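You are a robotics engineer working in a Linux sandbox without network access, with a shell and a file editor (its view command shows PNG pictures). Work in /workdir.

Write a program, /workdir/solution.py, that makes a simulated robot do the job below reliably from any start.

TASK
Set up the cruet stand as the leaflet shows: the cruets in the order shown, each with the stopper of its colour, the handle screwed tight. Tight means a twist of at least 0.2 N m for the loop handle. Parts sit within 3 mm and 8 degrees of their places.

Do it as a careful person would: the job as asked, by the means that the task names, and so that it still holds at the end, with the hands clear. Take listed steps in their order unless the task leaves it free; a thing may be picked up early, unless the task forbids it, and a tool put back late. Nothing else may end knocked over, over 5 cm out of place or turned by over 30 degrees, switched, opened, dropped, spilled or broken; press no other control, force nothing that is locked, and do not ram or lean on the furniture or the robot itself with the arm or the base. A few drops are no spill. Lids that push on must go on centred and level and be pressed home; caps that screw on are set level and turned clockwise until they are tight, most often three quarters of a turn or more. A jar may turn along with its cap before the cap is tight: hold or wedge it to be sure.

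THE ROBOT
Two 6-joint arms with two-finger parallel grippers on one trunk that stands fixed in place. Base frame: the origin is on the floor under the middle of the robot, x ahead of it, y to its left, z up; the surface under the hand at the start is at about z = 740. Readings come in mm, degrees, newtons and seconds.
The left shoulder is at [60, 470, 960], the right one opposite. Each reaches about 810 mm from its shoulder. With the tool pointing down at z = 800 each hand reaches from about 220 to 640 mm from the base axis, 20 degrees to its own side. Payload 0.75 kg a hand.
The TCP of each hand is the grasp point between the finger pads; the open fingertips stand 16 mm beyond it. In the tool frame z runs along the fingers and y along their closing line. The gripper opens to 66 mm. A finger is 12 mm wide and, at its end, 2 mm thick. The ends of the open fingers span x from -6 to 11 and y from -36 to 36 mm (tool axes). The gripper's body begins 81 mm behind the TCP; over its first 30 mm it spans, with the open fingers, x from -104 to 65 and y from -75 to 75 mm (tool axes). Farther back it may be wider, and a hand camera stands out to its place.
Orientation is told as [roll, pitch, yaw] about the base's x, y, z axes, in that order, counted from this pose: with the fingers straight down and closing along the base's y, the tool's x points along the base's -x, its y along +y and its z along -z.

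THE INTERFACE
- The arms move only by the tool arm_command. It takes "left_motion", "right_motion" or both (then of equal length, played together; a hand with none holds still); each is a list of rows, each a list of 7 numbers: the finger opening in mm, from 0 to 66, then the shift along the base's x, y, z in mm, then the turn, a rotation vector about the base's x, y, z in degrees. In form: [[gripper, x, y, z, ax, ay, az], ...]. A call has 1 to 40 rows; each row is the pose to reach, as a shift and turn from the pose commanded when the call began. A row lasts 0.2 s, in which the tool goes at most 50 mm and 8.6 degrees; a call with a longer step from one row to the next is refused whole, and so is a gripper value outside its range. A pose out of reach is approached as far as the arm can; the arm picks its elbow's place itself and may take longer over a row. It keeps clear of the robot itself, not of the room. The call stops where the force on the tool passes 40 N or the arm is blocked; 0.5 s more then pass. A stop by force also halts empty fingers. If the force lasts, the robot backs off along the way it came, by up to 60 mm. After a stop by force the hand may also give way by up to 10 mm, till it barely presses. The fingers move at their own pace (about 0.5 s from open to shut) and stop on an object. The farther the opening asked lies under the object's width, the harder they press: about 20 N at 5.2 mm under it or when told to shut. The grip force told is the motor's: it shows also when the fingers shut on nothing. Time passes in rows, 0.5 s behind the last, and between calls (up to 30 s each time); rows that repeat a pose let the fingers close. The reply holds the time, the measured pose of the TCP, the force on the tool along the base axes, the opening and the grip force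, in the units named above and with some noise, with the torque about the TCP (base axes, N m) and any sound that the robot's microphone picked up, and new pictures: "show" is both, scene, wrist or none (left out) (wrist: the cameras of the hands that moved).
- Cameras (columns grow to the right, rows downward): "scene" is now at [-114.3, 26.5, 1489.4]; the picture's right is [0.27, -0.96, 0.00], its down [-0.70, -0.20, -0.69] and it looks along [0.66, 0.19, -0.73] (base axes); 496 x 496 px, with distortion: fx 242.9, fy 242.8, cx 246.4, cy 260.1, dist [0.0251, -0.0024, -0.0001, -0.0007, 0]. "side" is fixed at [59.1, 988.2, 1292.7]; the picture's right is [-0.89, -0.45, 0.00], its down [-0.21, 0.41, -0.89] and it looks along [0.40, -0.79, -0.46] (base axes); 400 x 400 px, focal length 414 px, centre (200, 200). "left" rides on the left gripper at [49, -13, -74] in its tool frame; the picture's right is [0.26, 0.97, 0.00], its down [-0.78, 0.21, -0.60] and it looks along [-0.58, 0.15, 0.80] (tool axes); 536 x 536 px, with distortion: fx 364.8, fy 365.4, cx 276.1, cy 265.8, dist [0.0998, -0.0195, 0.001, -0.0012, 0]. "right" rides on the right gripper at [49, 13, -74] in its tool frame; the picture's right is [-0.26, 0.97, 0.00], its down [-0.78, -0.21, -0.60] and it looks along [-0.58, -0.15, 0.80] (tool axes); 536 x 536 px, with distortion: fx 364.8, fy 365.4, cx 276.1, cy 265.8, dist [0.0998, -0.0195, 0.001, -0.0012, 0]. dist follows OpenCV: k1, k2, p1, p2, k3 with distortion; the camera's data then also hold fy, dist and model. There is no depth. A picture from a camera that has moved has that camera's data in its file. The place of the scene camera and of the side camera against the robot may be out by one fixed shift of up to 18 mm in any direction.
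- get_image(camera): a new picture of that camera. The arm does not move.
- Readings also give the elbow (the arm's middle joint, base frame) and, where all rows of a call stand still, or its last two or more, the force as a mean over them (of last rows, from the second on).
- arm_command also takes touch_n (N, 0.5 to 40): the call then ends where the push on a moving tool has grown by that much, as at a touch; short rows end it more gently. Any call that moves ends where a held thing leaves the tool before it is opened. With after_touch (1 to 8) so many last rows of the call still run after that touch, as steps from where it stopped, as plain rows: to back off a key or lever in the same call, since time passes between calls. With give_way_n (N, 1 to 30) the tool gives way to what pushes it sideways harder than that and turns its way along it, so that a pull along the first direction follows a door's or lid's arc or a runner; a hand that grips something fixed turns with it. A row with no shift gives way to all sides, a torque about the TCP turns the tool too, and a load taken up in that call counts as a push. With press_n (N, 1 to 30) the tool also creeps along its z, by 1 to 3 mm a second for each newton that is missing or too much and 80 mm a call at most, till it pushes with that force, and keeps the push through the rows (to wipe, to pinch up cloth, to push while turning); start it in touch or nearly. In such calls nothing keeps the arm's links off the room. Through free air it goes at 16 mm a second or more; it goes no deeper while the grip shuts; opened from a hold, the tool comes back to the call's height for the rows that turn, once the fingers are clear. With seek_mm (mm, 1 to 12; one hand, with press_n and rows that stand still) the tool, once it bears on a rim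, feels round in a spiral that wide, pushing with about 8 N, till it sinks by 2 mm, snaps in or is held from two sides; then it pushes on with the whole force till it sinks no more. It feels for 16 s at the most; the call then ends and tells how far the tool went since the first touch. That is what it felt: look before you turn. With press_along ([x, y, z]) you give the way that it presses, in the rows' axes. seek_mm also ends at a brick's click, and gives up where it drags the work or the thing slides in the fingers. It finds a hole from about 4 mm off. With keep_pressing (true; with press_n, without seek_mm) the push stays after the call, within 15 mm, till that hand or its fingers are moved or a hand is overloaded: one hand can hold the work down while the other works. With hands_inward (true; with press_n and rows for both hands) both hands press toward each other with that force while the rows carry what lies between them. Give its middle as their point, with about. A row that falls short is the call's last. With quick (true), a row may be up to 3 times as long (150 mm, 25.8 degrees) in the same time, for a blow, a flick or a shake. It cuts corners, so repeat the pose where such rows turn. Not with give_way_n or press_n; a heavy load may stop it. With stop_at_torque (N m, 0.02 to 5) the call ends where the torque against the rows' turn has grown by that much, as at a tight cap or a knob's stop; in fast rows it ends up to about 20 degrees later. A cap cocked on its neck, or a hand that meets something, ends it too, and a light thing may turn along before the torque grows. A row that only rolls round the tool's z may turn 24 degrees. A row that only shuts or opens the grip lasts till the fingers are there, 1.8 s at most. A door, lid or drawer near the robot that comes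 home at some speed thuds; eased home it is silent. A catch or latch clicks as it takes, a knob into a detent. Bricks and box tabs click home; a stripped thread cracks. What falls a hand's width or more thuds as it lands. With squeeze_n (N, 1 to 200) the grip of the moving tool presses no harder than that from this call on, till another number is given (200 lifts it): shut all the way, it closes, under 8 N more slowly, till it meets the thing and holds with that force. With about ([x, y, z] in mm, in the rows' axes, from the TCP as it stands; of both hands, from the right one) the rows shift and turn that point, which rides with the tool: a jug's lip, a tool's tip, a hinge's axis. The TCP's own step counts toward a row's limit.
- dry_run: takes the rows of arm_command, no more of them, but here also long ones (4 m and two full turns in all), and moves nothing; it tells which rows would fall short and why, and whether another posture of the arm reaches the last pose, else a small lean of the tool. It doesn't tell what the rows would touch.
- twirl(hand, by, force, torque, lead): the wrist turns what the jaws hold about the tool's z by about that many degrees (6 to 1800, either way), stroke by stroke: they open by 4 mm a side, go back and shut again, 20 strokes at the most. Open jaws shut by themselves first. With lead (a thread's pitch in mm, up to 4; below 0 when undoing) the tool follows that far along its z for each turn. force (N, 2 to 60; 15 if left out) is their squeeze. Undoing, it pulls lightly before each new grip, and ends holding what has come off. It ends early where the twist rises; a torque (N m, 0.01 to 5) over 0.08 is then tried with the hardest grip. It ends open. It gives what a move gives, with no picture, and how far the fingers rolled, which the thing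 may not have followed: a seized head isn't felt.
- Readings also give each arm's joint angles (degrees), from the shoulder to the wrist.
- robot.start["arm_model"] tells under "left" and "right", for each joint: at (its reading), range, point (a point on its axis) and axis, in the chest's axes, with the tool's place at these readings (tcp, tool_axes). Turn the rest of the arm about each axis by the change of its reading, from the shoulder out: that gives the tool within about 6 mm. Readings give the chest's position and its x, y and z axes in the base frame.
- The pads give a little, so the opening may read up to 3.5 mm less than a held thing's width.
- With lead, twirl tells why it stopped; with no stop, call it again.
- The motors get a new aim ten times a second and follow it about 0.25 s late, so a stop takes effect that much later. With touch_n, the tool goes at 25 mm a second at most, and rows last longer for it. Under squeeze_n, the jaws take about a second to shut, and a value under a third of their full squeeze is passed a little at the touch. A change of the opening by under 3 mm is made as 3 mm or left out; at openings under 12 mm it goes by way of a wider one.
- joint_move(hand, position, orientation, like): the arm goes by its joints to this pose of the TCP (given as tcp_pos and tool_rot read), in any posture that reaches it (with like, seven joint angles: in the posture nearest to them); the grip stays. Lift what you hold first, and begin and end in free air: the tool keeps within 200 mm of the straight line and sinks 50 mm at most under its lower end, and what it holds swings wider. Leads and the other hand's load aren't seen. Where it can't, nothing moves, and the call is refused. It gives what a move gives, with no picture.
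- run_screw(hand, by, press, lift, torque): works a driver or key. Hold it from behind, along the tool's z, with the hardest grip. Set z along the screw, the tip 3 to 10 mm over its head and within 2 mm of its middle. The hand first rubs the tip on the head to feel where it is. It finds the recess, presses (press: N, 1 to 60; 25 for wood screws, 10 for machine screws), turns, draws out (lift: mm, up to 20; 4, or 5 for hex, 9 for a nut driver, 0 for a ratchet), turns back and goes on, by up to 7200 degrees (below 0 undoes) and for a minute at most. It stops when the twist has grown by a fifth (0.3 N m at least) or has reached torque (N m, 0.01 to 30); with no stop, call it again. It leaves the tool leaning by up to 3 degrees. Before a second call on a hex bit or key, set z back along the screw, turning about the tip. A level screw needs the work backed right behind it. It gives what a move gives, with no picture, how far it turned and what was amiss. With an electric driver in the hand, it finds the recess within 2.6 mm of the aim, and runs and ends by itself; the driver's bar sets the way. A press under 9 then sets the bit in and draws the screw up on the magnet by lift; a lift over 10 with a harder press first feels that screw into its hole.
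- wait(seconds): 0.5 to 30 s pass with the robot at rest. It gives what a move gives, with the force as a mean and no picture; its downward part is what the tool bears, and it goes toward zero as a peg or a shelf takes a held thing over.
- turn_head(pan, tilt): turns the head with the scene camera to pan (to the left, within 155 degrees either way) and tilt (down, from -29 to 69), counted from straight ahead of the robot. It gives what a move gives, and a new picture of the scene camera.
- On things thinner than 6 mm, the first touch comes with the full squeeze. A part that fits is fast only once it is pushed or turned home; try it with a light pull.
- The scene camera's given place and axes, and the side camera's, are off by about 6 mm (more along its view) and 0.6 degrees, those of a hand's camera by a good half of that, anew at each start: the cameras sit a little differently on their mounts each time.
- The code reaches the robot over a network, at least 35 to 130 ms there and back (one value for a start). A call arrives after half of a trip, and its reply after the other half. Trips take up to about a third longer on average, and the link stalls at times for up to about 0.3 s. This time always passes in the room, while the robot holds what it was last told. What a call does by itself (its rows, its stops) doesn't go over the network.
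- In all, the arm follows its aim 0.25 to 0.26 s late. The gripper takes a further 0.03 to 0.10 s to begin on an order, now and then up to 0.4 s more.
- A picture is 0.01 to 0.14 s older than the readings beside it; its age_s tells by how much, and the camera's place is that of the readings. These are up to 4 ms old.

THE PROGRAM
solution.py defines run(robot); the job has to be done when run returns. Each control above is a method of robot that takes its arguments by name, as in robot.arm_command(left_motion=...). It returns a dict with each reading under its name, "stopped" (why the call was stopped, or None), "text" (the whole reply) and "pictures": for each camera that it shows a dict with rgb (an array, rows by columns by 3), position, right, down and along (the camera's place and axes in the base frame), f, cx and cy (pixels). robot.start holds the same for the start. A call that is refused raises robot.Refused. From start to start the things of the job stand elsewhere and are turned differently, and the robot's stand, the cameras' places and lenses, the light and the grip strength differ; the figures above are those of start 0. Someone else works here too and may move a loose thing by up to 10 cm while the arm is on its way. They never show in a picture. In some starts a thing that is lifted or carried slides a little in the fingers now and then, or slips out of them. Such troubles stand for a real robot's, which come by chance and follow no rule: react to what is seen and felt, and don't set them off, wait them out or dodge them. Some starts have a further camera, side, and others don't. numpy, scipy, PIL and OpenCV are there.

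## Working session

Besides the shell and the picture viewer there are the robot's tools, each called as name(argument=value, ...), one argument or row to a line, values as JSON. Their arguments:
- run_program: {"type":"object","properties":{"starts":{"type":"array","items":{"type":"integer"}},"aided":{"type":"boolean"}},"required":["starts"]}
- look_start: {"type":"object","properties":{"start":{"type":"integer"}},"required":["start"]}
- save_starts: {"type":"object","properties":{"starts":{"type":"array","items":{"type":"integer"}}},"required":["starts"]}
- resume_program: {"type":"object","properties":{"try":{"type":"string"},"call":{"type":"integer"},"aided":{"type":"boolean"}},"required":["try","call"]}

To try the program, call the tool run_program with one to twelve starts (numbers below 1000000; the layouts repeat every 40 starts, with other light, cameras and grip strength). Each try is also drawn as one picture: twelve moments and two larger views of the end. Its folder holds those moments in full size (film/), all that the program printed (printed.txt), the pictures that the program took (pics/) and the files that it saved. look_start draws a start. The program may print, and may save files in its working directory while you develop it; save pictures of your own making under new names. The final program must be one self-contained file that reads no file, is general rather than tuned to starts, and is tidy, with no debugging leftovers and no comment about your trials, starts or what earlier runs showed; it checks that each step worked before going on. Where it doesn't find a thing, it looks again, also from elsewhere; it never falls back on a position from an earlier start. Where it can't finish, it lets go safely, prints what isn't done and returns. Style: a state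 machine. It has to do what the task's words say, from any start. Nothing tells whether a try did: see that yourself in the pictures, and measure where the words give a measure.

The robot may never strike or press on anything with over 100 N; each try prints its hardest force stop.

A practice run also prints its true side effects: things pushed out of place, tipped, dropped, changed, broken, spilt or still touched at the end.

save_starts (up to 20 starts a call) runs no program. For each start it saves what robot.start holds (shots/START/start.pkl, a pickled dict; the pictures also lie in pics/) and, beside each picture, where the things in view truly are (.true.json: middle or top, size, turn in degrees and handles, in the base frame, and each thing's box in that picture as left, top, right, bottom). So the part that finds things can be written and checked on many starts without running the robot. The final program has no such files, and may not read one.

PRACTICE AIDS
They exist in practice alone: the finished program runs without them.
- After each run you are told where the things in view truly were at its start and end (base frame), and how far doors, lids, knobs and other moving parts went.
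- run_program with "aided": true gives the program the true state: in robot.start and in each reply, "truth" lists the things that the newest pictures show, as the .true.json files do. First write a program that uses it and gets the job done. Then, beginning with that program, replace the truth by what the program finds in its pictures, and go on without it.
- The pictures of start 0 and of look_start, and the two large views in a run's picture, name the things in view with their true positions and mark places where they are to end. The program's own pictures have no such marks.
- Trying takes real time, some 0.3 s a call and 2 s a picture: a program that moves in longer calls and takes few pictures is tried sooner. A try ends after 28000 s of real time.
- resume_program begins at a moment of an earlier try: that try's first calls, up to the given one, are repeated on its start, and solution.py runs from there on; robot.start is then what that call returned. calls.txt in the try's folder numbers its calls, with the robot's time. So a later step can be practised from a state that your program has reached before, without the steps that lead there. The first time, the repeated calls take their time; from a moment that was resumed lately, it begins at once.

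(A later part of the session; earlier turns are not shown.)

View /workdir/v/end.jpg

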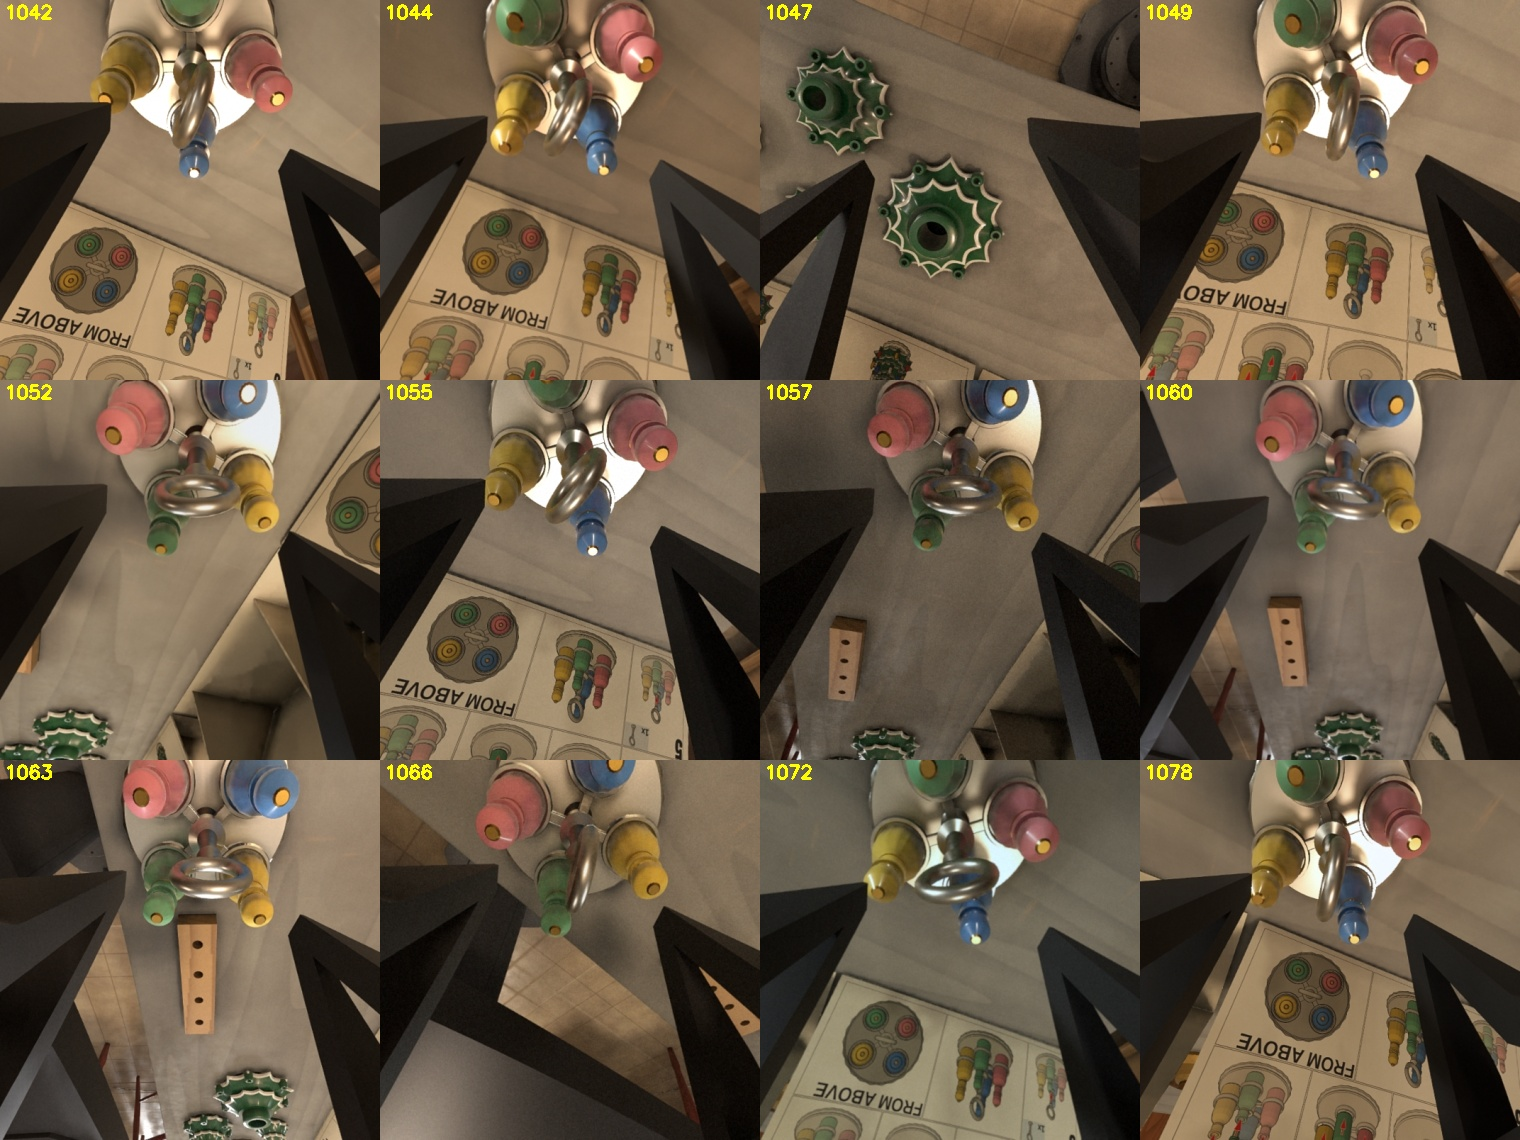

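```bash
cd /workdir && cat src/i_plan.py
```

```text
# ---------------------------------------------------------------- planning grasps and ways

LIFT = 105.0
BODY_FRONT, BODY_TOP = 172.0, 890.0
STOP_COST, MAKESHIFT_COST, FAILURE_COST = 6.0, 4.0, 2.5


def lattice(first, second, first_z, second_z):
    """Points on the faces of a block between two rectangles (x0, x1, y0, y1) at two heights."""
    points = []
    for share in np.linspace(0, 1, int(abs(first_z - second_z) / 9) + 2):
        x0, x1, y0, y1 = np.array(first) + share * (np.array(second) - first)
        xs, ys = np.linspace(x0, x1, int((x1 - x0) / 9) + 2), np.linspace(y0, y1, int((y1 - y0) / 9) + 2)
        points += [(x, y, first_z + share * (second_z - first_z)) for x in xs for y in ys
                   if share == 0 or x in (x0, x1) or y in (y0, y1)]
    return np.array(points)


@functools.cache
def hand_points(opening):
    """The outside of the hand in the tool's frame."""
    wedge = lattice((-1, 9, 0, 2), (-24, 24, 5, 27), 16, -45)
    finger = np.r_[wedge, lattice((-24, 24, 5, 40), (-24, 24, 5, 40), -45, -81)] + [0, opening / 2, 0]
    rail = lattice((-27, 27, -78, 78), (-27, 27, -78, 78), -78, -111)
    camera = lattice((24, 66, -35, 35), (24, 78, -35, 35), -69, -120)
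    housing = lattice((-113, -24, -30, 30), (-113, -24, -30, 30), -99, -135)
    wrist = lattice((-45, 45, -45, 45), (-45, 45, -45, 45), -170, -245)[::5]
    return np.r_[finger, finger * [1, -1, 1], rail, camera, housing, wrist]


class Grasp:
    """A way to hold a part: the pads close on its axis at a height, the fingers pitched away from that axis.

    In the part's frame, pose is the tool's before the fingers close, and hold is the tool's after that.
    A makeshift grasp only serves to lay a lying part down in a better place."""

    def __init__(self, height, depth, width, opening, pitch, seats=True, across=False):
        self.height, self.width, self.opening, self.pitch = height, width, opening, pitch
        self.skew, self.roll, self.makeshift, self.aligns = 0, 0, False, True
        self.seating_cost = abs(pitch - 10) / 25 if seats else np.inf
        R = tool_axes(90 * across, pitch)
        self.pose = self.hold = Pose(UP * height - R @ [0 if across else 3.4, 0, depth], R)

    def askew(self, kind, skew):
        """Turns the grasp about the vertical for a lying part. All but a stopper swing into line in the grip."""
        self.skew, self.makeshift, self.aligns, self.seating_cost = skew, True, kind != "stopper", np.inf
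        vertical = rot_axis(1, -LYING[kind][0] * np.sign(self.pitch)) @ UP
        self.pose = self.pose.turned(rot(skew * vertical), UP * self.height)
        self.hold = self.hold if self.aligns else self.pose
        return self

    def rolled(self, kind, roll):
        """Turns the grasp about the axis of a lying part, so that the hand leans away from what is beside it."""
        self.roll, self.makeshift, self.seating_cost = roll, True, np.inf
        self.pose = Pose(R=rot_axis(2, roll)) @ self.pose
        self.hold = self.pose if kind == "handle" else self.hold  # the others are round
        return self

    def at(self, pose):
        """The tool pose for a thing at this pose, a little higher where the fingertips would be in the table."""
        tool, points = pose @ self.pose, hand_points(self.opening)
        return tool.raised(np.clip(TABLE + 0.1 - tool(points[points[:, 2] > 10])[:, 2].min(), 0, 4))

    def fits(self, width):
        """Whether the shut fingers read as they should on the part."""
        return width > self.width / 2 and abs(width - self.width) < (15 if self.skew else 3)


GRASPS = {
    "stand": [Grasp(30 + pitch / 20, 8, 20.6, 44, pitch) for pitch in (0, 20, 35, 48)],
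    "frame": [Grasp(13 + pitch / 10, 7, 23.2, 38, pitch, seats=pitch < 30) for pitch in (0, 15, 25, 40)],
    "cruet": [Grasp(78.5, 12.5, 19.7, 42, pitch) for pitch in (8, 20, 30, 40, 48, -20, -48)]
    + [Grasp(40, 8, 37, 60, pitch, seats=False) for pitch in (90, -90, 120, -120)]
    + [Grasp(78.5, 11, 19.7, 34, pitch, seats=False) for pitch in (90, -90)]
    + [Grasp(35, 8, 37, 66, pitch).askew("cruet", skew) for pitch in (50, -50, 130, -130) for skew in (25, -25)],
    "stopper": [Grasp(26, 10, 19.2, 40, pitch) for pitch in (15, 28, 38, 46, -20, -36, 60, -60, 76, -76)]
    + [Grasp(26, 11, 19.2, 32, pitch, seats=False) for pitch in (90, -90, 110, -110, 125)]
    + [Grasp(9, 13, 10.6, 26, pitch, seats=False) for pitch in (90, -90, 115)]
    + [Grasp(26, 10, 28, opening, pitch).askew("stopper", side * skew) for pitch in (32, -32, 120, -120)
       for skew, opening in ((30, 44), (60, 62)) for side in (1, -1)]
    + [Grasp(21, 10, 35, 60, pitch).askew("stopper", skew) for pitch in (76, 55, -55, 32, -32) for skew in (90, -90)],
    "handle": [Grasp(LOOP_CENTRE, 8, 5.2, 30, 0, across=True)]
    + [Grasp(42, 10, 11.5, 36, pitch, seats=False) for pitch in (96, -96, 72, -72, 120, -120, -138)]
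    + [Grasp(42, 10, 11.5, 62, pitch, seats=False) for pitch in (52, -51, 60)]
    + [Grasp(30, 10.5, 13, 66, pitch).askew("handle", skew) for pitch in (52, -51, 140, -140) for skew in (25, -25)]
    + [Grasp(26, 10.5, 13, 66, pitch).askew("handle", skew) for pitch in (130, -130, 140) for skew in (42, -42)]}
LAST_RESORTS = {kind: [Grasp(*hold, side * pitch).rolled(kind, roll)
                       for hold in holds for pitch in (50, 70, 90, 115) for side in (1, -1)
                       for roll in (0, slight, -slight, steep, -steep)]
                for kind, holds, slight, steep in (
                    ("cruet", [(78.5, 11, 19.7, 32), (40, 10, 37, 50), (15, 10, 37, 50)], 20, 35),
                    ("stopper", [(26, 12, 19.2, 30), (9, 13, 10.6, 22)], 15, 28),
                    ("handle", [(42, 12.5, 11.5, 24), (25, 12, 13, 26)], 15, 25))}
ANY_SPIN = range(0, 360, 15)


def drawn_back(tool, height):
    """The tool pose about so high over this one. A leaning hand first backs off with the thing between its fingers."""
    closing = tool.R[:, 1]
    return tool.shifted(height * UP - min(height, 40) * closing[2] * closing)


def spun(pose, spin):
    """A resting pose, set level unless it plainly leans, and turned about the thing's own axis."""
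    lean = angle_between(pose.axis, UP)
    if is_lying(pose):
        pose = Pose(pose.p, rot_axis(2, heading(pose.axis)) @ rot_axis(1, lean))
    return (upright(pose) if lean < 6 else pose) @ Pose(R=rot_axis(2, spin))


def spins(kind, pose):
    """The turns about its own axis that make no difference to how a resting thing can be grasped."""
    if is_lying(pose) or kind == "handle":
        return (0, 180)
    return (0, 90, 180, 270) if kind == "frame" else ANY_SPIN


def seat_spins(kind):
    return (0, 90, 180, 270) if kind == "frame" else ANY_SPIN


def posture_cost(q):
    """How awkward a posture is: near a limit, or with the wrist straight or wound up."""
    if q is None or (q < JOINT_LOW + [12, 5, 22, 12, 125, 12]).any() or (q > JOINT_HIGH - [12, 3, 7, 12, 8, 12]).any():
        return np.inf
    return max(45 - q[4], 0) / 25 + max(q[1] - 63, 0) / 2 + (q[3] / 110) ** 2 + (q[5] / 170) ** 4


def stretch_cost(q):
    """The straighter the elbow, the less exactly the hand comes to rest."""
    return (0.13 / np.sin(np.radians(q[2] - 11.3) / 2) ** 2) ** 2


class Terrain:
    """How high everything stands that a hand has to keep clear of."""

    def __init__(self, scene, apart=(), more=()):
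        bodies = [(thing.shape, thing.pose) for thing in scene.things if thing.pose and thing not in apart]
        self.heights = np.max([scene.clutter, scene.leaflets]
                              + [relief(*body) for body in bodies + list(more)], axis=0).astype(np.float32)
        self.tight, self.roomy, self.last_resorts = self.grown(scene.margin), self.grown(16), scene.last_resorts
        bare = scene.on_table & (self.heights == 0)
        for thing in scene.missing():  # it may stand anywhere near the place where it was missed
            bare &= np.linalg.norm((MAP - thing.false_places[-1])[..., :2], axis=2) > 100 + thing.shape.area ** 0.5
        self.free = ndimage.distance_transform_edt(np.pad(bare, 1))[1:-1, 1:-1] * CELL

    def grown(self, margin):
        """The heights with a margin above and around everything."""
        kernel = cv2.getStructuringElement(cv2.MORPH_ELLIPSE, (int(2 * margin / CELL) + 1,) * 2)
        heights = cv2.dilate(self.heights, kernel)
        return TABLE + heights + margin * (heights > 0)

    def strikes(self, points):
        """Whether these points of a hand would be inside something."""
        heights = self.heights[cells(points)]
        return (points[:, 2] < TABLE + heights - 3)[heights > 0].sum() > 2

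    def crowding(self, points, touch=np.inf):
        """Nothing with room to spare, and more the nearer the points come to something."""
        where = cells(points)
        if (points[:, 2] < self.tight[where]).any() or ((points[:, 0] < BODY_FRONT) & (points[:, 2] < BODY_TOP)).any():
            return touch
        return np.count_nonzero(points[:, 2] < self.roomy[where]) ** 0.5 / 4

    def tool_cost(self, arm, tool, opening):
        """The cost of coming straight down to a tool pose."""
        low = arm.chain.inverse(tool)
        cost = posture_cost(low)
        if cost < np.inf:
            cost += stretch_cost(low) + self.crowding(tool(hand_points(opening)))
        if cost < np.inf:
            high = arm.chain.inverse(tool.raised(LIFT))
            cost += posture_cost(high) / 2 if high is not None and abs(high - low).max() < 60 else np.inf
        return cost

    def best_spin(self, arm, grip, opening, pose, options):
        """The least cost, and its spin, of having a thing at a pose with the tool at grip in the thing's frame."""
        return min((self.tool_cost(arm, spun(pose, spin) @ grip, opening), spin) for spin in options)

    def best_pick(self, arm, grasp, thing):
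        """The least cost, and its spin, of taking a thing where it rests."""
        def cost(tool):
            leaning = grasp.roll and abs(grasp.roll) / 15 + self.crowding(drawn_back(tool, 40)(hand_points(66)))
            return self.tool_cost(arm, tool, grasp.opening) + leaning

        return min((cost(grasp.at(spun(thing.pose, spin))), spin) for spin in spins(thing.kind, thing.pose))

    def spots(self, radius, count=12):
        """Roomy places on the table, the nearest to its middle first."""
        worth = np.minimum(self.free - radius, 35) - np.linalg.norm(MAP[..., :2] - [420, 100], axis=2) / 12
        worth[self.free < radius + 10] = -np.inf
        spots = []
        while len(spots) < count and worth.max() > -np.inf:
            spots.append(MAP[np.unravel_index(worth.argmax(), worth.shape)])
            worth[np.linalg.norm(MAP - spots[-1], axis=2) < 70] = -np.inf
        return spots


class Move:
    """One pick and place. Without a destination, the thing goes to its seat."""

    def __init__(self, thing, arm, grasp, spin, destination, cost):
        self.thing, self.arm, self.grasp, self.spin = thing, arm, grasp, spin
        self.destination, self.cost = destination, cost
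        self.tries, self.origin, self.stop, self.false_stops = 0, None, None, []

    def tool(self):
        return self.grasp.at(spun(self.thing.pose, self.spin))


def waysides(kind, terrain):
    """Poses in which a thing may be put down on its way."""
    stances = {"frame": [(yaw, False) for yaw in (0, 30, 60)],
               "handle": [(yaw, False) for yaw in (0, 45, 90, 135)]}.get(kind, [(0, False)])
    stances += [(yaw, True) for yaw in range(0, 360, 40) if kind in LYING]
    radius = {"frame": 70, "handle": 45, "cruet": 35, "stopper": 20}[kind]
    return [resting(kind, spot, yaw, lying) for spot in terrain.spots(radius) for yaw, lying in stances]


def plan_move(thing, seat, terrain, arms, aside=None):
    """The first move on the cheapest way to the seat, which may lead over a few stops on the table.

    With aside, a terrain, the thing is only to be put out of the way, at a stop that is free there."""
    grasps = GRASPS[thing.kind] + terrain.last_resorts.get(thing.kind, [])
    picks = {(arm, grasp): terrain.best_pick(arm, grasp, thing)
             for arm in arms for grasp in grasps if is_lying(thing.pose) or not grasp.makeshift}
    prices = {hold: cost + FAILURE_COST * thing.failed_holds[hold] for hold, (cost, _) in picks.items()}
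    spare = sorted((hold for hold in picks if hold[1].makeshift and prices[hold] < np.inf), key=prices.get)[:20]
    holds = [hold for hold in picks if not hold[1].makeshift] + spare
    makeshift = np.array([grasp.makeshift for _, grasp in holds])

    def costs(pose, options):
        return np.array([(aside or terrain).best_spin(arm, grasp.hold, grasp.opening, pose, options)[0]
                         if is_lying(pose) or not grasp.makeshift else np.inf for arm, grasp in holds])

    first = np.array([prices[hold] for hold in holds]) + MAKESHIFT_COST * makeshift
    onward = 2 * costs(seat, seat_spins(thing.kind)) + [grasp.seating_cost for _, grasp in holds]
    destinations = [None] * len(holds)
    if first.min() < np.inf and (aside or (first + onward).min() > STOP_COST + 2):
        stops = waysides(thing.kind, aside or terrain)
        table = np.reshape([costs(stop, spins(thing.kind, stop)) for stop in stops], (-1, len(holds)))
        for leg in range(3 if stops else 0):
            by_stop = table + (table + onward)[:, ~makeshift].min(1, keepdims=True) + STOP_COST
            for k in np.flatnonzero((by_stop.min(0) < onward) | bool(aside and leg == 2)):
                onward[k], destinations[k] = by_stop[:, k].min(), stops[by_stop[:, k].argmin()]
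    k = np.argmin(first + onward)
    if (first + onward)[k] < np.inf and not (aside and destinations[k] is None):
        return Move(thing, *holds[k], picks[holds[k]][1], destinations[k], first[k] + onward[k])
    return None


def plan_stop(move, terrain):
    """The tool pose that rests a held thing on the table: at its planned stop, or at another, or where it was taken."""
    thing, grip, planned = move.thing, move.thing.grip.inverse(), move.destination
    options = [(grip, waysides(thing.kind, terrain))]
    if planned and terrain.free[cells(planned(thing.shape.middle))] > 20:
        options = [(grip, [planned]), (move.grasp.hold, [planned] * is_lying(planned))] + options
    for hold, stops in options:
        tools = [(spun(stop, spin) @ hold, 3 * is_lying(stop)) for stop in stops for spin in spins(thing.kind, stop)]
        costs = [terrain.tool_cost(move.arm, tool, move.grasp.opening) + extra
                 if all(norm(tool.p - place) > 50 for place in move.false_stops) else np.inf for tool, extra in tools]
        if min(costs, default=np.inf) < np.inf:
            return tools[np.argmin(costs)][0]
    return move.origin


def plan_turn(handle, terrain, arms):
    """The best hold on the loop of a handle that is on the stud."""
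    grasp = GRASPS["handle"][0]
    holds = [(*terrain.best_pick(arm, grasp, handle), arm) for arm in arms]
    cost, spin, arm = min(holds, key=lambda hold: hold[0])
    return Move(handle, arm, grasp, spin, None, cost) if cost < np.inf else None


STAND_RADIUS = 74.0


def screwing_cost(arm, place, terrain):
    """The cost of a half turn of the handle on a stand at this place."""
    grasp, ahead = GRASPS["handle"][0], heading(place - arm.chain.shoulder)
    tools = [Pose(place * [1, 1, 0] + UP * (TABLE + HANDLE_SEAT), rot_axis(2, ahead - turn)) @ grasp.pose
             for turn in (0, 45, 90, 135, 180)]
    return max(terrain.tool_cost(arm, tool, grasp.opening) for tool in tools)


def slide_ways(stand, scene, arm):
    """Straight ways for the stand to places where it can be worked on, the best first, with what lies in each."""
    fixed, start, ways = Terrain(scene, scene.parts), stand.pose.p, []
    others = [(thing, MAP[relief(thing.shape, thing.pose) > 0, :2])
              for thing in scene.parts if thing.pose and thing is not stand]
    for length, bearing in itertools.product(range(30, 241, 15), range(0, 360, 10)):
        way = start + np.linspace(0, length, 12)[:, None] * direction(bearing)
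        room = fixed.free[cells(way)]
        if room.min() < min(room[0] - CELL, STAND_RADIUS + 10) or room[-1] < STAND_RADIUS + 10:
            continue
        cost = 2 * screwing_cost(arm, way[-1], fixed) + length / 80
        if cost < np.inf:
            gaps = {thing: cdist(way[2:, :2], footprint).min() - STAND_RADIUS for thing, footprint in others}
            blocking = [thing for thing, gap in gaps.items() if gap < 10]
            near = min([gap for gap in gaps.values() if gap >= 10] + [room[2:].min() - STAND_RADIUS, 30])
            ways.append((cost + 6 * len(blocking) + (30 - near) / 10, way, blocking))
    return sorted(ways, key=lambda each: each[0])


def plan_slide(stand, way, terrain, arms):
    """The stand is too heavy to lift: the best hold for sliding it along a way."""
    def cost(arm, grasp, spin):
        tools = [Pose(point, spun(stand.pose, spin).R) @ grasp.pose for point in way[[0, 4, 8, -1]]]
        worst = max(terrain.tool_cost(arm, tool, grasp.opening) for tool in tools)
        return worst + grasp.pitch / 25 + FAILURE_COST * stand.failed_holds[arm, grasp]

    moves = [Move(stand, *hold, Pose(way[-1], stand.pose.R), cost(*hold))
             for hold in itertools.product(arms, GRASPS["stand"], ANY_SPIN)]
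    return min((move for move in moves if move.cost < np.inf), key=lambda move: move.cost, default=None)
```

```bash
cd /workdir && sed -n 1,320p src/j_job.py
```

```text
# ---------------------------------------------------------------- the job, a state machine

STEPS = ("frame", "cruet", "stopper", "handle")
ENTRY = {"frame": STUD_TOP - FRAME_SEAT, "cruet": FRAME_SEAT + RING_HEIGHT - DISC_TOP, "stopper": PEG_LENGTH,
         "handle": STUD_TOP - HANDLE_SEAT}  # how far over its seat a part first meets the stand
THREAD = 3.6  # how far over its seat the handle rests on the thread
ENTERED = {"frame": POST_TOP - FRAME_SEAT, "cruet": 20, "stopper": 7,
           "handle": THREAD + 3}  # from so far over its seat a part finds its own way
LOOKOUTS = [(330, 70, -15, -15), (420, 130, -15, 5), (390, 200, -5, -25), (430, 320, 15, -10), (380, 400, -15, -25)]
LEAFLET_LOOKOUTS = [(400, y, 0, 5) for y in (220, 290, 150, 80, 360)]
TIGHT, STROKE_END = 0.35, 100.0
MOST_TRIES, MOST_SETBACKS, MOST_SURVEYS, MOST_MOVES = 3, 25, 12, 90


class Job:
    """Each state is a method that returns the next state."""

    def __init__(self, robot):
        self.arms = [Arm(robot, "left"), Arm(robot, "right")]
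        self.stand, self.frame, self.handle, self.block = map(Thing, ("stand", "frame", "handle", "block"))
        self.cruets = {colour: Thing("cruet", colour) for colour in TINTS}
        self.stoppers = {colour: Thing("stopper", colour) for colour in TINTS}
        self.scene = Scene(self.arms, [*self.cruets.values(), self.stand, self.frame, self.block,
                                       *self.stoppers.values(), self.handle])
        self.arm, self.move = self.arms[0], None
        self.first_ring, self.unchecked = 45.0, [self.handle, *self.stoppers.values()]
        self.tight, self.turned, self.frictions = False, 0.0, [0.1]
        self.setbacks = self.surveys = self.moves = 0

    def run(self):
        state = self.survey
        while state:
            try:
                state = state()
            except Exception as setback:  # whatever went wrong, the hands have to come clear
                print("Setback:", setback)
                self.blame()
                self.setbacks += 1
                state = self.recover if self.setbacks < MOST_SETBACKS + 6 else self.finish

    # ------------------------------------------------------------ helpers

    def seat(self, thing, base=None):
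        """Where a part belongs, going by the parts under it, or on a stand at base."""
        stand = base or self.stand.pose
        floor = stand.p[2]
        if thing.kind in ("frame", "handle"):
            height = FRAME_SEAT if thing is self.frame else HANDLE_SEAT
            return Pose([*stand([0, 0, POST_TOP + 8])[:2], floor + height], upright(stand).R)
        frame = self.frame.pose if self.frame.seated else stand
        first = np.argmax([frame.R @ ring @ direction(self.first_ring) for ring in RINGS])
        place = frame(RINGS[(first + self.scene.order.index(thing.colour)) % 4])
        if thing.kind == "cruet":
            return Pose([*place[:2], floor + DISC_TOP])
        cruet = self.cruets[thing.colour]
        mouth = cruet.pose([0, 0, CRUET_HEIGHT]) if cruet.seated else [*place[:2], floor + DISC_TOP + CRUET_HEIGHT]
        return Pose(mouth - PEG_LENGTH * UP)

    def sits(self, thing, pose, above=6, beside=5):
        """Whether a part at this pose is upright and no farther from its seat than that."""
        miss = pose.p - self.seat(thing).p
        return norm(miss[:2]) < beside and miss[2] < above and angle_between(pose.axis, UP) < 8

    def blame(self):
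        """The present hold has not worked, so others are liked better from now on."""
        if self.move:
            move, thing = self.move, self.move.thing
            thing.failed_holds[move.arm, move.grasp] += 1
            move.false_stops += [move.stop.p] if move.stop else []
            if thing.failed_holds.total() % MOST_TRIES == 0:
                self.forget(thing)

    def forget(self, thing):
        """A loose thing may not be where it seemed to be, so the next survey has to find it anew."""
        if thing not in self.scene.assembly():
            thing.pose = None

    def look(self):
        """Takes a picture with the working hand and learns from it."""
        shot = self.arm.take_picture()
        self.check_hold()
        self.scene.observe(shot)
        return shot

    def look_at_seat(self):
        before = self.stand.pose.p
        shot = self.look()
        if not self.stand.pose or norm(self.stand.pose.p - before) > 20:
            raise Setback("the stand is not where it was")
        return shot

    def use(self, arm):
        """Parks the other arm, out to its own side."""
        for other in self.arms:
            park = Pose([370, -440 * other.chain.sign, 1020], tool_axes(0))
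            if other is not arm and norm(other.pose.p - park.p) > 70:
                other.opening = 66.0
                self.travel(other, park)
        self.arm = arm or self.arm

    def travel(self, arm, tool):
        """Swings to a tool pose, rising and drawing back on the way as far as needed."""
        start, goal = arm.angles, arm.chain.inverse(tool)
        if goal is None:
            raise Setback("a pose is out of reach")
        if self.scene.clutter is None:
            return arm.run(arm.arc(goal))
        terrain, points = Terrain(self.scene), hand_points(66)
        if arm.held:
            points = np.r_[points, arm.held.grip(np.concatenate(arm.held.shape.pieces))[::3]]
        best, least = None, np.inf
        for rise, back in itertools.product((0, 25, 50, 80, 120), (0, 30, 70)):
            path = arm.arc(goal, np.array([-back, 0, rise]))
            if path and (rise + back) / 60 < least:
                cost = (rise + back) / 60 + max(terrain.crowding(arm.chain.forward(q)(points), 1e3) for q in path[1:-1])
                best, least = (path, cost) if cost < least else (best, least)
        if least > 1e3:
            raise Setback("there is no free way for the %s arm" % arm.side)
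        arm.run(best)

    def rise(self, height):
        """Straight up to this height of the hand, or as near as the arm reaches."""
        for z in np.arange(height, self.arm.pose.p[2] + 5, -10):
            tool = Pose([*self.arm.pose.p[:2], z], self.arm.pose.R)
            if self.arm.chain.inverse(tool.raised(8)) is not None:
                return self.arm.go(tool, 15)

    def press_down(self, path, arrived):
        """Down along a path until the tool has arrived or bears on something; friction may feign a touch."""
        for touch in (9, 12):
            before = self.arm.pose.p[2]
            stopped = self.arm.follow(path(), touch_n=touch)
            self.check_hold()
            if not stopped or arrived() or before - self.arm.pose.p[2] < 1:
                break

    def check_hold(self):
        if self.arm.held and self.arm.width < self.move.grasp.width / 3:
            raise Setback("the %s slipped out of the fingers" % self.arm.held.name)

    def let_go(self, pose, opening):
        arm, thing = self.arm, self.arm.held
        arm.set_opening(opening)
        arm.held = None
        self.scene.rest(thing, pose, 2, 5)
        self.scene.loosen([thing], 0, 0, 1.5 * thing.seated)

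    def release(self, poses, opening):
        """Lets the held thing go, and sees from above at which of these poses it has come to rest."""
        arm, thing, height = self.arm, self.arm.held, self.arm.pose.p[2]
        grounded = arm.pose(hand_points(opening))[:, 2].min() < TABLE + 3  # fingertips on the table wedge as they open
        arm.relax()
        self.let_go(poses[0], arm.width + 8 if grounded else opening)
        if grounded:
            arm.go(arm.pose.raised(6), 3)
            arm.set_opening(opening)
        self.rise(height + 45)
        arm.set_opening(66.0)
        shot = arm.take_picture()
        thing.pose = self.scene.likeliest(shot, thing, poses)
        self.scene.observe(shot)
        self.rise(height + LIFT)

    def waiting(self):
        """The parts that are not in place yet, in the order of the leaflet's steps."""
        return [thing for kind in STEPS for thing in self.scene.parts if thing.kind == kind and not thing.seated]

    def look_out(self, arm, lookouts):
        """Pictures from high over the table, from somewhat other places in each survey."""
        shift, turn = [((20, -10, -30), -20), ((0, 0, 0), 0), ((-20, 40, -20), 25)][self.surveys % 3]
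        self.use(arm)
        arm.opening, mirror = 66.0, -arm.chain.sign
        for x, y, yaw, tilt in lookouts:
            self.travel(arm, Pose(np.add([x, y, 1000], shift) * [1, mirror, 1], tool_axes((yaw + turn) * mirror, tilt)))
            yield arm.take_picture()

    def viewpoints(self, over, count):
        """Tool poses over the stand, the easiest first, each turned well away from those before it."""
        terrain = Terrain(self.scene, [self.stand])
        costs = {spin: terrain.tool_cost(self.arm, spun(self.stand.pose, spin) @ over, 66) for spin in ANY_SPIN}
        while count and self.stand.pose and min(costs.values()) < np.inf:
            count, spin = count - 1, min(costs, key=costs.get)
            costs = {other: cost + 3 * (abs(wrap(other - spin)) < 50) for other, cost in costs.items()}
            yield spun(self.stand.pose, spin) @ over

    # ------------------------------------------------------------ states

    def survey(self):
        """Looks over the table with both hands, from other places each time, for all that is missing."""
        scene, shots = self.scene, []
        if self.surveys == MOST_SURVEYS:
            return self.finish
        self.surveys += 1
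        for arm in self.arms:
            shots += self.look_out(arm, LOOKOUTS)
            if arm not in scene.table_colour:
                colours = [table_colour(shot, scene.blockers(shot)) for shot in shots if shot.arm is arm]
                scene.table_colour[arm] = np.median(colours, axis=0)
        for shot in shots:
            scene.observe(shot)
        for thing in scene.things:
            if thing is self.block and not (scene.order or scene.read_leaflet(shots)):
                if not any(scene.read_leaflet([shot]) for shot in self.look_out(self.arms[0], LEAFLET_LOOKOUTS)):
                    return self.survey
            if not (thing.pose or scene.find(thing, shots)) and self.surveys % 3 == 0:
                thing.false_places.clear()  # it may have been overlooked where it was missed
        if not all(thing.pose for thing in scene.parts):
            return self.survey
        scene.map_table(shots)
        scene.lost = False
        return self.choose

    def choose(self):
        """Picks the next thing to do: the first of the leaflet's steps that isn't done."""
        scene, self.move = self.scene, None
        self.moves += 1
        if self.moves > MOST_MOVES or self.setbacks > MOST_SETBACKS:
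            return self.finish
        if scene.lost or not all(thing.pose for thing in scene.parts):
            return self.survey
        if self.tight and not self.waiting():
            return self.inspect
        if self.frame.seated:
            self.first_ring = heading(self.seat(self.cruets[scene.order[0]]).p - self.frame.pose.p)
        worker = min(self.arms, key=lambda arm: norm(arm.chain.shoulder - self.frame.middle))
        for scene.last_resorts, scene.margin in itertools.product(({}, LAST_RESORTS), (4.0, 0.0)):
            if not self.frame.seated and screwing_cost(worker, self.stand.pose.p, Terrain(scene, scene.parts)) > 2.5:
                self.move = self.make_way(worker)
            elif not self.frame.seated and self.stand.shape is SHAPES["stand"]:
                self.use(worker)
                return self.study_post
            else:
                self.move = (self.frame.seated and self.clear_ahead()) or self.next_move()
            if self.move:
                return self.approach
        print("No way to go on was found; looking again.")
        return self.survey

    def next_move(self):
        """A move for one of the parts that are due, the nearest to the stand first."""
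        waiting = self.waiting()
        if not waiting:
            return plan_turn(self.handle, Terrain(self.scene, [self.handle]), self.arms)
        due = [thing for thing in waiting if thing.kind == waiting[0].kind]
        due.sort(key=lambda thing: norm(thing.middle - self.stand.middle))
        moves = (plan_move(thing, self.seat(thing), Terrain(self.scene, [thing]), self.arms) for thing in due)
        return next(filter(None, moves), None) or self.free_up(due[0])

    def put_aside(self, thing, bodies, base=None):
        """The move of a thing to a stop that is clear of these (shape, pose) pairs."""
        now, later = Terrain(self.scene, [thing]), Terrain(self.scene, [thing], bodies)
        return plan_move(thing, self.seat(thing, base), now, self.arms, later)

    def free_up(self, thing):
        """The move of a loose neighbour that keeps the hands from a thing."""
        for other in sorted(self.waiting(), key=lambda other: norm(other.middle - thing.middle))[1:4]:
            if plan_move(thing, self.seat(thing), Terrain(self.scene, [thing, other]), self.arms):
                move = self.put_aside(other, [(self.stand.shape, Pose([*thing.middle[:2], TABLE]))])
                if move:
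                    return move
        return None

    def make_way(self, worker):
        """The slide of the stand into good reach, or first the move of a thing that lies in its way."""
        for _, way, blocking in slide_ways(self.stand, self.scene, worker)[:10]:
            move = plan_slide(self.stand, way, Terrain(self.scene, [self.stand] + blocking), self.arms)
            if move and blocking:
                move = self.put_aside(blocking[0], [(self.stand.shape, Pose(point)) for point in way], move.destination)
            if move:
                return move
        return None

    def clear_ahead(self):
        """The move of a thing that would be hard to get at once the cruets and stoppers are on the stand."""
        scene, waiting = self.scene, self.waiting()
        for thing in [thing for thing in self.unchecked if thing in waiting and thing.kind != waiting[0].kind]:
            others = [other for other in waiting if other.colour and other is not thing]
            placed = [(other.shape, self.seat(other)) for other in others]
            later = plan_move(thing, self.seat(thing), Terrain(scene, [thing] + others, placed), self.arms)
            now = None if later and later.cost < 14 else self.put_aside(thing, placed)
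            if later or now:
                self.unchecked.remove(thing)
                move = now if now and (not later or now.cost < later.cost - 2) else None
            else:
                move = self.free_up(thing)
            if move:
                return move
        return None

    def study_post(self):
        """Looks at the square post from several sides until two views agree on how it is turned."""
        stand, arm, yaws, place = self.stand, self.arm, [], self.stand.middle
        arm.opening = 66.0
        for tool in self.viewpoints(GRASPS["stand"][0].pose.raised(50), 4):
            self.travel(arm, tool.raised(60))
            self.look()
            if not stand.pose or norm(stand.middle - place) > 20:
                return self.choose
            arm.go(tool)
            shot = self.look()
            self.rise(tool.p[2] + 60)
            if not stand.pose:
                return self.choose
            yaw = self.scene.post_yaw(shot, stand)
            agreeing = [other for other, _ in yaws if abs(wrap(other - yaw, 90)) < 7]
            yaws.append((yaw, shot))
            if agreeing:
                self.scene.give_post(stand, yaw + wrap(agreeing[0] - yaw, 90) / 2)
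                for _, shot in yaws:
                    self.scene.enter(shot)
                    self.scene.follow(shot, stand)
                return self.choose
        raise Setback("the post could not be made out")

    def approach(self):
        """Brings the open fingers round the thing, looking on the way down whether it is still there."""
        move, thing, arm = self.move, self.move.thing, self.move.arm
        self.use(arm)
```

```bash
cd /workdir && sed -n 320,600p src/j_job.py
```

```text
        self.use(arm)
        planned, arm.opening = move.tool(), 66.0

        def still_there(for_sure=False):
            shot = self.look()
            if thing.pose and thing not in self.scene.assembly():
                self.scene.check_stance(shot, thing)
                if for_sure and not shot.verdicts.get(thing):
                    self.scene.seek(shot, thing)
            if for_sure and not shot.verdicts.get(thing):
                return False
            return thing.pose and norm(move.tool().p - planned.p) < 20 and move.tool().angle_to(planned) < 20

        def blocked():
            return Terrain(self.scene, [thing]).strikes(move.tool()(hand_points(move.grasp.opening)))

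        self.travel(arm, drawn_back(planned, LIFT))
        if not still_there():
            return self.choose
        arm.go(drawn_back(move.tool(), 40))
        if not still_there(for_sure=True) or blocked():
            return self.withdraw
        planned, arm.opening = move.tool(), move.grasp.opening
        arm.go(drawn_back(planned, 28), 6)
        arm.settle(drawn_back(planned, 26), within=1.2, height_within=6)
        stopped = arm.follow(arm.line(planned, 4), touch_n=16)
        if stopped and arm.pose.p[2] > planned.p[2] + 5:
            raise Setback("the fingers met something over the %s" % thing.name)
        arm.settle(planned, within=2, height_within=3)
        if not still_there() or norm(move.tool().p - planned.p) > 7:
            return self.withdraw
        arm.settle(move.tool(), within=1.2, height_within=1.8)
        return self.grip if norm(move.tool().p - arm.pose.p) < 3.5 else self.withdraw

    def withdraw(self):
        """Draws the open hand back from a hold that did not line up."""
        self.blame()
        self.rise(TABLE + 190)
        return self.choose

    def grip(self):
        """Shuts the fingers, checks their width, and lifts the thing to see how it sits in them."""
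        arm, thing, grasp = self.arm, self.move.thing, self.move.grasp
        held = spun(thing.pose, self.move.spin + grasp.roll * (thing is not self.handle))
        arm.set_opening(0)
        if not grasp.fits(arm.width):
            width = arm.width
            arm.set_opening(grasp.opening)
            if width < grasp.width / 2:
                self.forget(thing)
            raise Setback("the fingers closed to %.1f mm on the %s" % (width, thing.name))
        grip = arm.pose.inverse() @ held
        pads = grip([0, 0, grasp.height])
        thing.grip = grip.turned(swing(grip.axis, grip.axis * [1, not grasp.aligns, 1]), pads).shifted([0, -pads[1], 0])
        arm.held, thing.pose, self.move.origin = thing, None, arm.pose
        if thing is self.stand or thing.seated:
            return self.slide if thing is self.stand else self.screw
        height = arm.pose.p[2]
        self.rise(height + 40)
        self.look()
        self.rise(height + LIFT)
        return self.carry

    def slide(self):
        """Slides the stand over the table. It trails behind the command, so the hand goes on until it is there."""
        arm, stand, goal = self.arm, self.stand, self.move.destination.p
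        aim = arm.pose.raised(3)
        for _ in range(4):
            miss = (goal - (arm.pose @ stand.grip).p) * [1, 1, 0]
            if norm(miss) < 6:
                break
            start, aim = aim, aim.shifted(miss)
            count = int(norm(miss) / 5) + 2
            arm.run([arm.solve(start.toward(aim, k / count)) for k in range(1, count + 1)])
        arm.relax()
        self.look()
        pose = arm.pose @ stand.grip
        stand.shape = SHAPES["stand"]
        self.release([Pose([*pose.p[:2], TABLE])], self.move.grasp.opening)
        return self.choose

    def carry(self):
        """Takes the held thing over its seat or its stop, or to another stop if the hand can't get there."""
        arm, thing, move = self.arm, self.arm.held, self.move
        self.check_hold()
        terrain = Terrain(self.scene)
        ready = self.stand.pose and (self.frame.seated or self.stand.shape is not SHAPES["stand"])
        if ready and not (move.destination or move.stop) and move.tries < MOST_TRIES and self.setbacks <= MOST_SETBACKS:
            cost, move.spin = terrain.best_spin(arm, thing.grip.inverse(), move.grasp.opening,
                                                self.seat(thing), self.seat_spins(thing))
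            if cost < np.inf:
                self.travel(arm, self.tool_over(LIFT))
                return self.insert
        self.scene.lost |= move.tries >= MOST_TRIES and not move.destination
        move.stop = plan_stop(move, terrain)
        self.travel(arm, move.stop.raised(LIFT))
        return self.set_down

    def seat_spins(self, thing):
        """The handle goes on with the wrist wound back for a stroke."""
        if thing is not self.handle:
            return seat_spins(thing.kind)
        ahead = heading(self.stand.pose.p - self.arm.chain.shoulder) - heading(self.stand.pose.R[:, 0])
        return [ahead - turn for turn in (0, 20)]

    def tool_over(self, height):
        """The tool pose that has the held thing so high over its seat."""
        thing = self.arm.held
        return spun(self.seat(thing), self.move.spin).raised(height) @ thing.grip.inverse()

    def height_left(self):
        thing = self.arm.held
        return (self.arm.pose @ thing.grip).p[2] - self.seat(thing).p[2]

    def set_down(self):
        """Lowers the held thing at its stop until it, or a fingertip, is on the table."""
        arm, thing, move = self.arm, self.arm.held, self.move
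        move.tries += 1
        axis = thing.grip.axis
        arm.go(move.stop.raised(40))
        self.look()
        if move.tries < 2 * MOST_TRIES and angle_between(axis, thing.grip.axis) > 4 and not move.grasp.skew:
            self.rise(move.stop.p[2] + LIFT)
            return self.carry
        points = np.r_[thing.grip(np.concatenate(thing.shape.pieces)), hand_points(arm.width)]

        def clearance(tool):
            return tool(points)[:, 2].min() - TABLE

        tool = move.stop.raised(-clearance(move.stop))
        arm.go(tool.raised(10), 8)
        arm.settle(tool.raised(8), within=3, height_within=4, leeway=4)
        self.press_down(lambda: arm.line(tool.raised(-4), 2.5), lambda: clearance(arm.pose) < 1.5)
        if len(move.false_stops) < 2 and clearance(arm.pose) > 6:
            raise Setback("the %s met something over the table" % thing.name)
        terrain, widths = Terrain(self.scene), () if move.grasp.roll else (66, 54)  # a low finger would meet the table
        opening = next((wide for wide in widths if not terrain.strikes(arm.pose(hand_points(wide + 8)))), 0)
        self.release([at_rest(thing.kind, arm.pose @ thing.grip)], max(opening, move.grasp.opening))
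        return self.choose

    def insert(self):
        """Lines the held part up with its seat by sight and lowers it until it is home."""
        arm, thing = self.arm, self.arm.held
        entry, depth = ENTRY[thing.kind], THREAD * (thing is self.handle)
        self.move.tries += 1
        confirmed = bool(thing.colour)  # a held cruet or stopper may hide the whole stand
        for height in (entry + 35, entry + 10):
            arm.go(self.tool_over(height), 15)
            shot = self.look_at_seat()
            confirmed |= shot.shows_stand
        if not (confirmed and shot.verdicts[thing]):
            self.move.tries = MOST_TRIES
            raise Setback("the %s and its seat can't be made out" % thing.name)
        arm.settle(self.tool_over(entry + 8), thing.grip.p, within=1.2, height_within=4, leeway=4)
        arm.settle(self.tool_over(entry + 3), thing.grip.p, height_within=2, leeway=2.5)
        self.press_down(lambda: arm.sinking(thing.grip.p, self.height_left() - entry + 8),
                        lambda: self.height_left() < entry - 3)
        on_rim = self.height_left() > entry - 3 and self.sits(thing, arm.pose @ thing.grip, entry + 2, 4.5)
        if on_rim and thing is self.handle:
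            arm.feel_for_hole()
        if self.height_left() < entry - 2:
            self.press_down(lambda: arm.line(self.tool_over(depth - 6), 2.5), lambda: self.height_left() < depth + 2.5)
        self.scene.loosen(self.scene.assembly(), 1, 1)
        self.look_at_seat()
        pose = arm.pose @ thing.grip
        if self.height_left() < -4.5:
            self.move.tries = MOST_TRIES
            raise Setback("the %s met no seat" % thing.name)
        if not self.sits(thing, pose, ENTERED[thing.kind], 9):
            raise Setback("the %s did not go home" % thing.name)
        thing.seated = True
        if thing is self.handle:
            self.turned = 0.0
            return self.screw
        home = upright(Pose(self.seat(thing).p, pose.R))
        self.release([home, pose] if self.height_left() > 6 else [home], self.move.grasp.opening)
        thing.seated = not self.stand.pose or self.sits(thing, thing.pose)
        return self.choose

    def turn_handle(self, angle, step, **options):
        before = self.arm.wound
        stopped = self.arm.follow(self.arm.roll(angle, step), **options)
        self.turned += self.arm.wound - before
        self.check_hold()
        return stopped

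    def twist(self):
        """The torque against the clockwise turn, less what the wrist's friction makes of it."""
        return -self.arm.moment @ self.arm.pose.axis - np.median(self.frictions)

    def screw(self):
        """One clockwise stroke of the wrist with the handle, to its end or until the twist grows."""
        arm = self.arm
        pressing = {"press_n": 6} if self.turned > 360 * (THREAD + 1.5) else {}
        stopped = self.turn_handle(max(STROKE_END - arm.wound, 5), 5, stop_at_torque=TIGHT - 0.1, **pressing)
        if stopped or self.twist() > TIGHT / 2:
            return self.tighten
        self.frictions.append(-arm.moment @ arm.pose.axis)
        return self.regrip if self.turned < 360 * 3 * THREAD else self.finish

    def regrip(self):
        """Lets the handle go, winds the wrist back by a half turn and takes the loop again."""
        arm, handle, move = self.arm, self.handle, self.move
        pose = Pose(self.seat(handle).raised(max(THREAD - self.turned / 360, 0)).p, (arm.pose @ handle.grip).R)
        self.let_go(upright(pose), 62)
        arm.run(arm.roll(-180, 8))
        self.scene.loosen(self.scene.assembly(), 1.5, 2)
        self.look()
        move.spin = min((0, 180), key=lambda spin: arm.pose.angle_to(spun(handle.pose, spin) @ move.grasp.pose))
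        arm.settle(move.tool(), within=1.0, height_within=2.5)
        return self.grip

    def tighten(self):
        """Turns on by small steps until the wrist feels a twist well over what the task asks."""
        arm, handle = self.arm, self.handle
        while self.twist() < TIGHT:
            if arm.wound > STROKE_END + 35:
                return self.regrip
            before = self.turned
            if self.turn_handle(4, 2) or self.turned < before + 0.5:
                raise Setback("the wrist does not turn")
        twist = self.twist()
        arm.relax()
        self.scene.loosen(self.scene.assembly(), 2, 4)
        self.look()
        pose = arm.pose @ handle.grip
        if self.turned < 360 * (THREAD - 2) and not self.sits(handle, pose, 2):
            self.turn_handle(-min(self.turned + 30, arm.wound + 150), 5)
            raise Setback("the handle jams on the thread")
        self.tight = True
        print("The handle took a twist of %.2f N m." % twist)
        self.release([upright(Pose(self.seat(handle).p, pose.R))], self.move.grasp.opening)
        return self.choose

    def inspect(self):
        """Looks the finished stand over from two sides."""
        verdicts = []
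        for tool in self.viewpoints(Pose([0, 0, 205], tool_axes(0)), 2):
            self.travel(self.arm, tool)
            verdicts.append(self.look().verdicts)
        for thing in (*self.cruets.values(), *self.stoppers.values()):
            seen = [verdict.get(thing) for verdict in verdicts]
            thing.seated = self.sits(thing, thing.pose)
            if seen == [False, False]:
                thing.pose, thing.seated = None, False
        return self.choose if self.waiting() else self.finish

    def recover(self):
        """After a setback: up and away, and on with the held thing or with a fresh look."""
        arm, thing = self.arm, self.arm.held
        arm.relax()
        arm.set_opening(arm.opening)
        if thing and (thing is self.stand or thing.seated):
            self.let_go(upright(arm.pose @ thing.grip), self.move.grasp.opening)
        elif thing and arm.width < self.move.grasp.width / 3:
            arm.held = None
        self.rise(max(TABLE + 190, min(arm.pose.p[2] + 70, 990)))
        self.scene.loosen(self.scene.assembly(), 2, 2)
        if not arm.held:
            arm.set_opening(66.0)
        if self.scene.clutter is None:
            return self.survey
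        self.look()
        return self.carry if arm.held else self.choose

    def finish(self):
        """Lets go of whatever is still held where it finds a rest, takes the hands away and tells how things stand."""
        undone = ["the %s is not in its place" % thing.name for thing in self.waiting()]
        undone += ["the handle is not tight"] * (not self.tight)
        print("Not done: " + "; ".join(undone) if undone else "The cruet stand is set up.")
        with contextlib.suppress(Setback):
            if self.arm.held:
                self.arm.follow(self.arm.line(Pose([*self.arm.pose.p[:2], TABLE + 20], self.arm.pose.R), 4), touch_n=10)
                self.arm.set_opening(62)
                self.arm.held = None
            self.rise(TABLE + 210)
            self.use(None)


def run(robot):
    Job(robot).run()
```

```bash
cd /workdir && cat mc4.py; ls -d */ | head -80; ls -d runs/052* tries/052* 2>/dev/null
```

```text
from mc3 import *
import time
rng=np.random.default_rng(1); res=collections.Counter(); tmax=0; ims=[]
for run in RUNS:
    sc,arms,T,held,seat=scene_for(run,kind); poses=rolled_drops(sc,held,rng,40); items=[]
    for pose in poses:
        held.pose=pose; sc.margin=0.; sc.last_resorts={}; ter=Terrain(sc,[held])
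        if min(ter.best_pick(arm,g,held)[0] for arm in arms for g in GRASPS[kind])<np.inf: res['plain']+=1; continue
        sc.last_resorts=LAST_RESORTS; m=None
        for sc.margin in(4.,0.):
            t0=time.time(); m=plan_move(held,seat,Terrain(sc,[held]),arms); tmax=max(tmax,time.time()-t0)
            if m: break
        res['resort%d'%sc.margin if m else 'none']+=1; items.append((pose,{'cruet':90,'stopper':40,'handle':100}[kind],0 if m else np.inf))
        if m: res[m.grasp.height,abs(m.grasp.roll)]+=1
    ims.append(plot(sc,ter,items,run))
cv2.imwrite('v/%s.png'%kind,np.vstack([np.hstack(ims[i:i+2]) for i in range(0,8,2)]))
print(kind,dict(res),tmax)
pics/
runs/
shots/
src/
src_033/
src_036/
src_038/
src_043/
src_046/
start0/
v/
runs/052_start1042
runs/052_start1044
runs/052_start1047
runs/052_start1049
runs/052_start1052
runs/052_start1055
runs/052_start1057
runs/052_start1060
runs/052_start1063
runs/052_start1066
runs/052_start1072
runs/052_start1078
```

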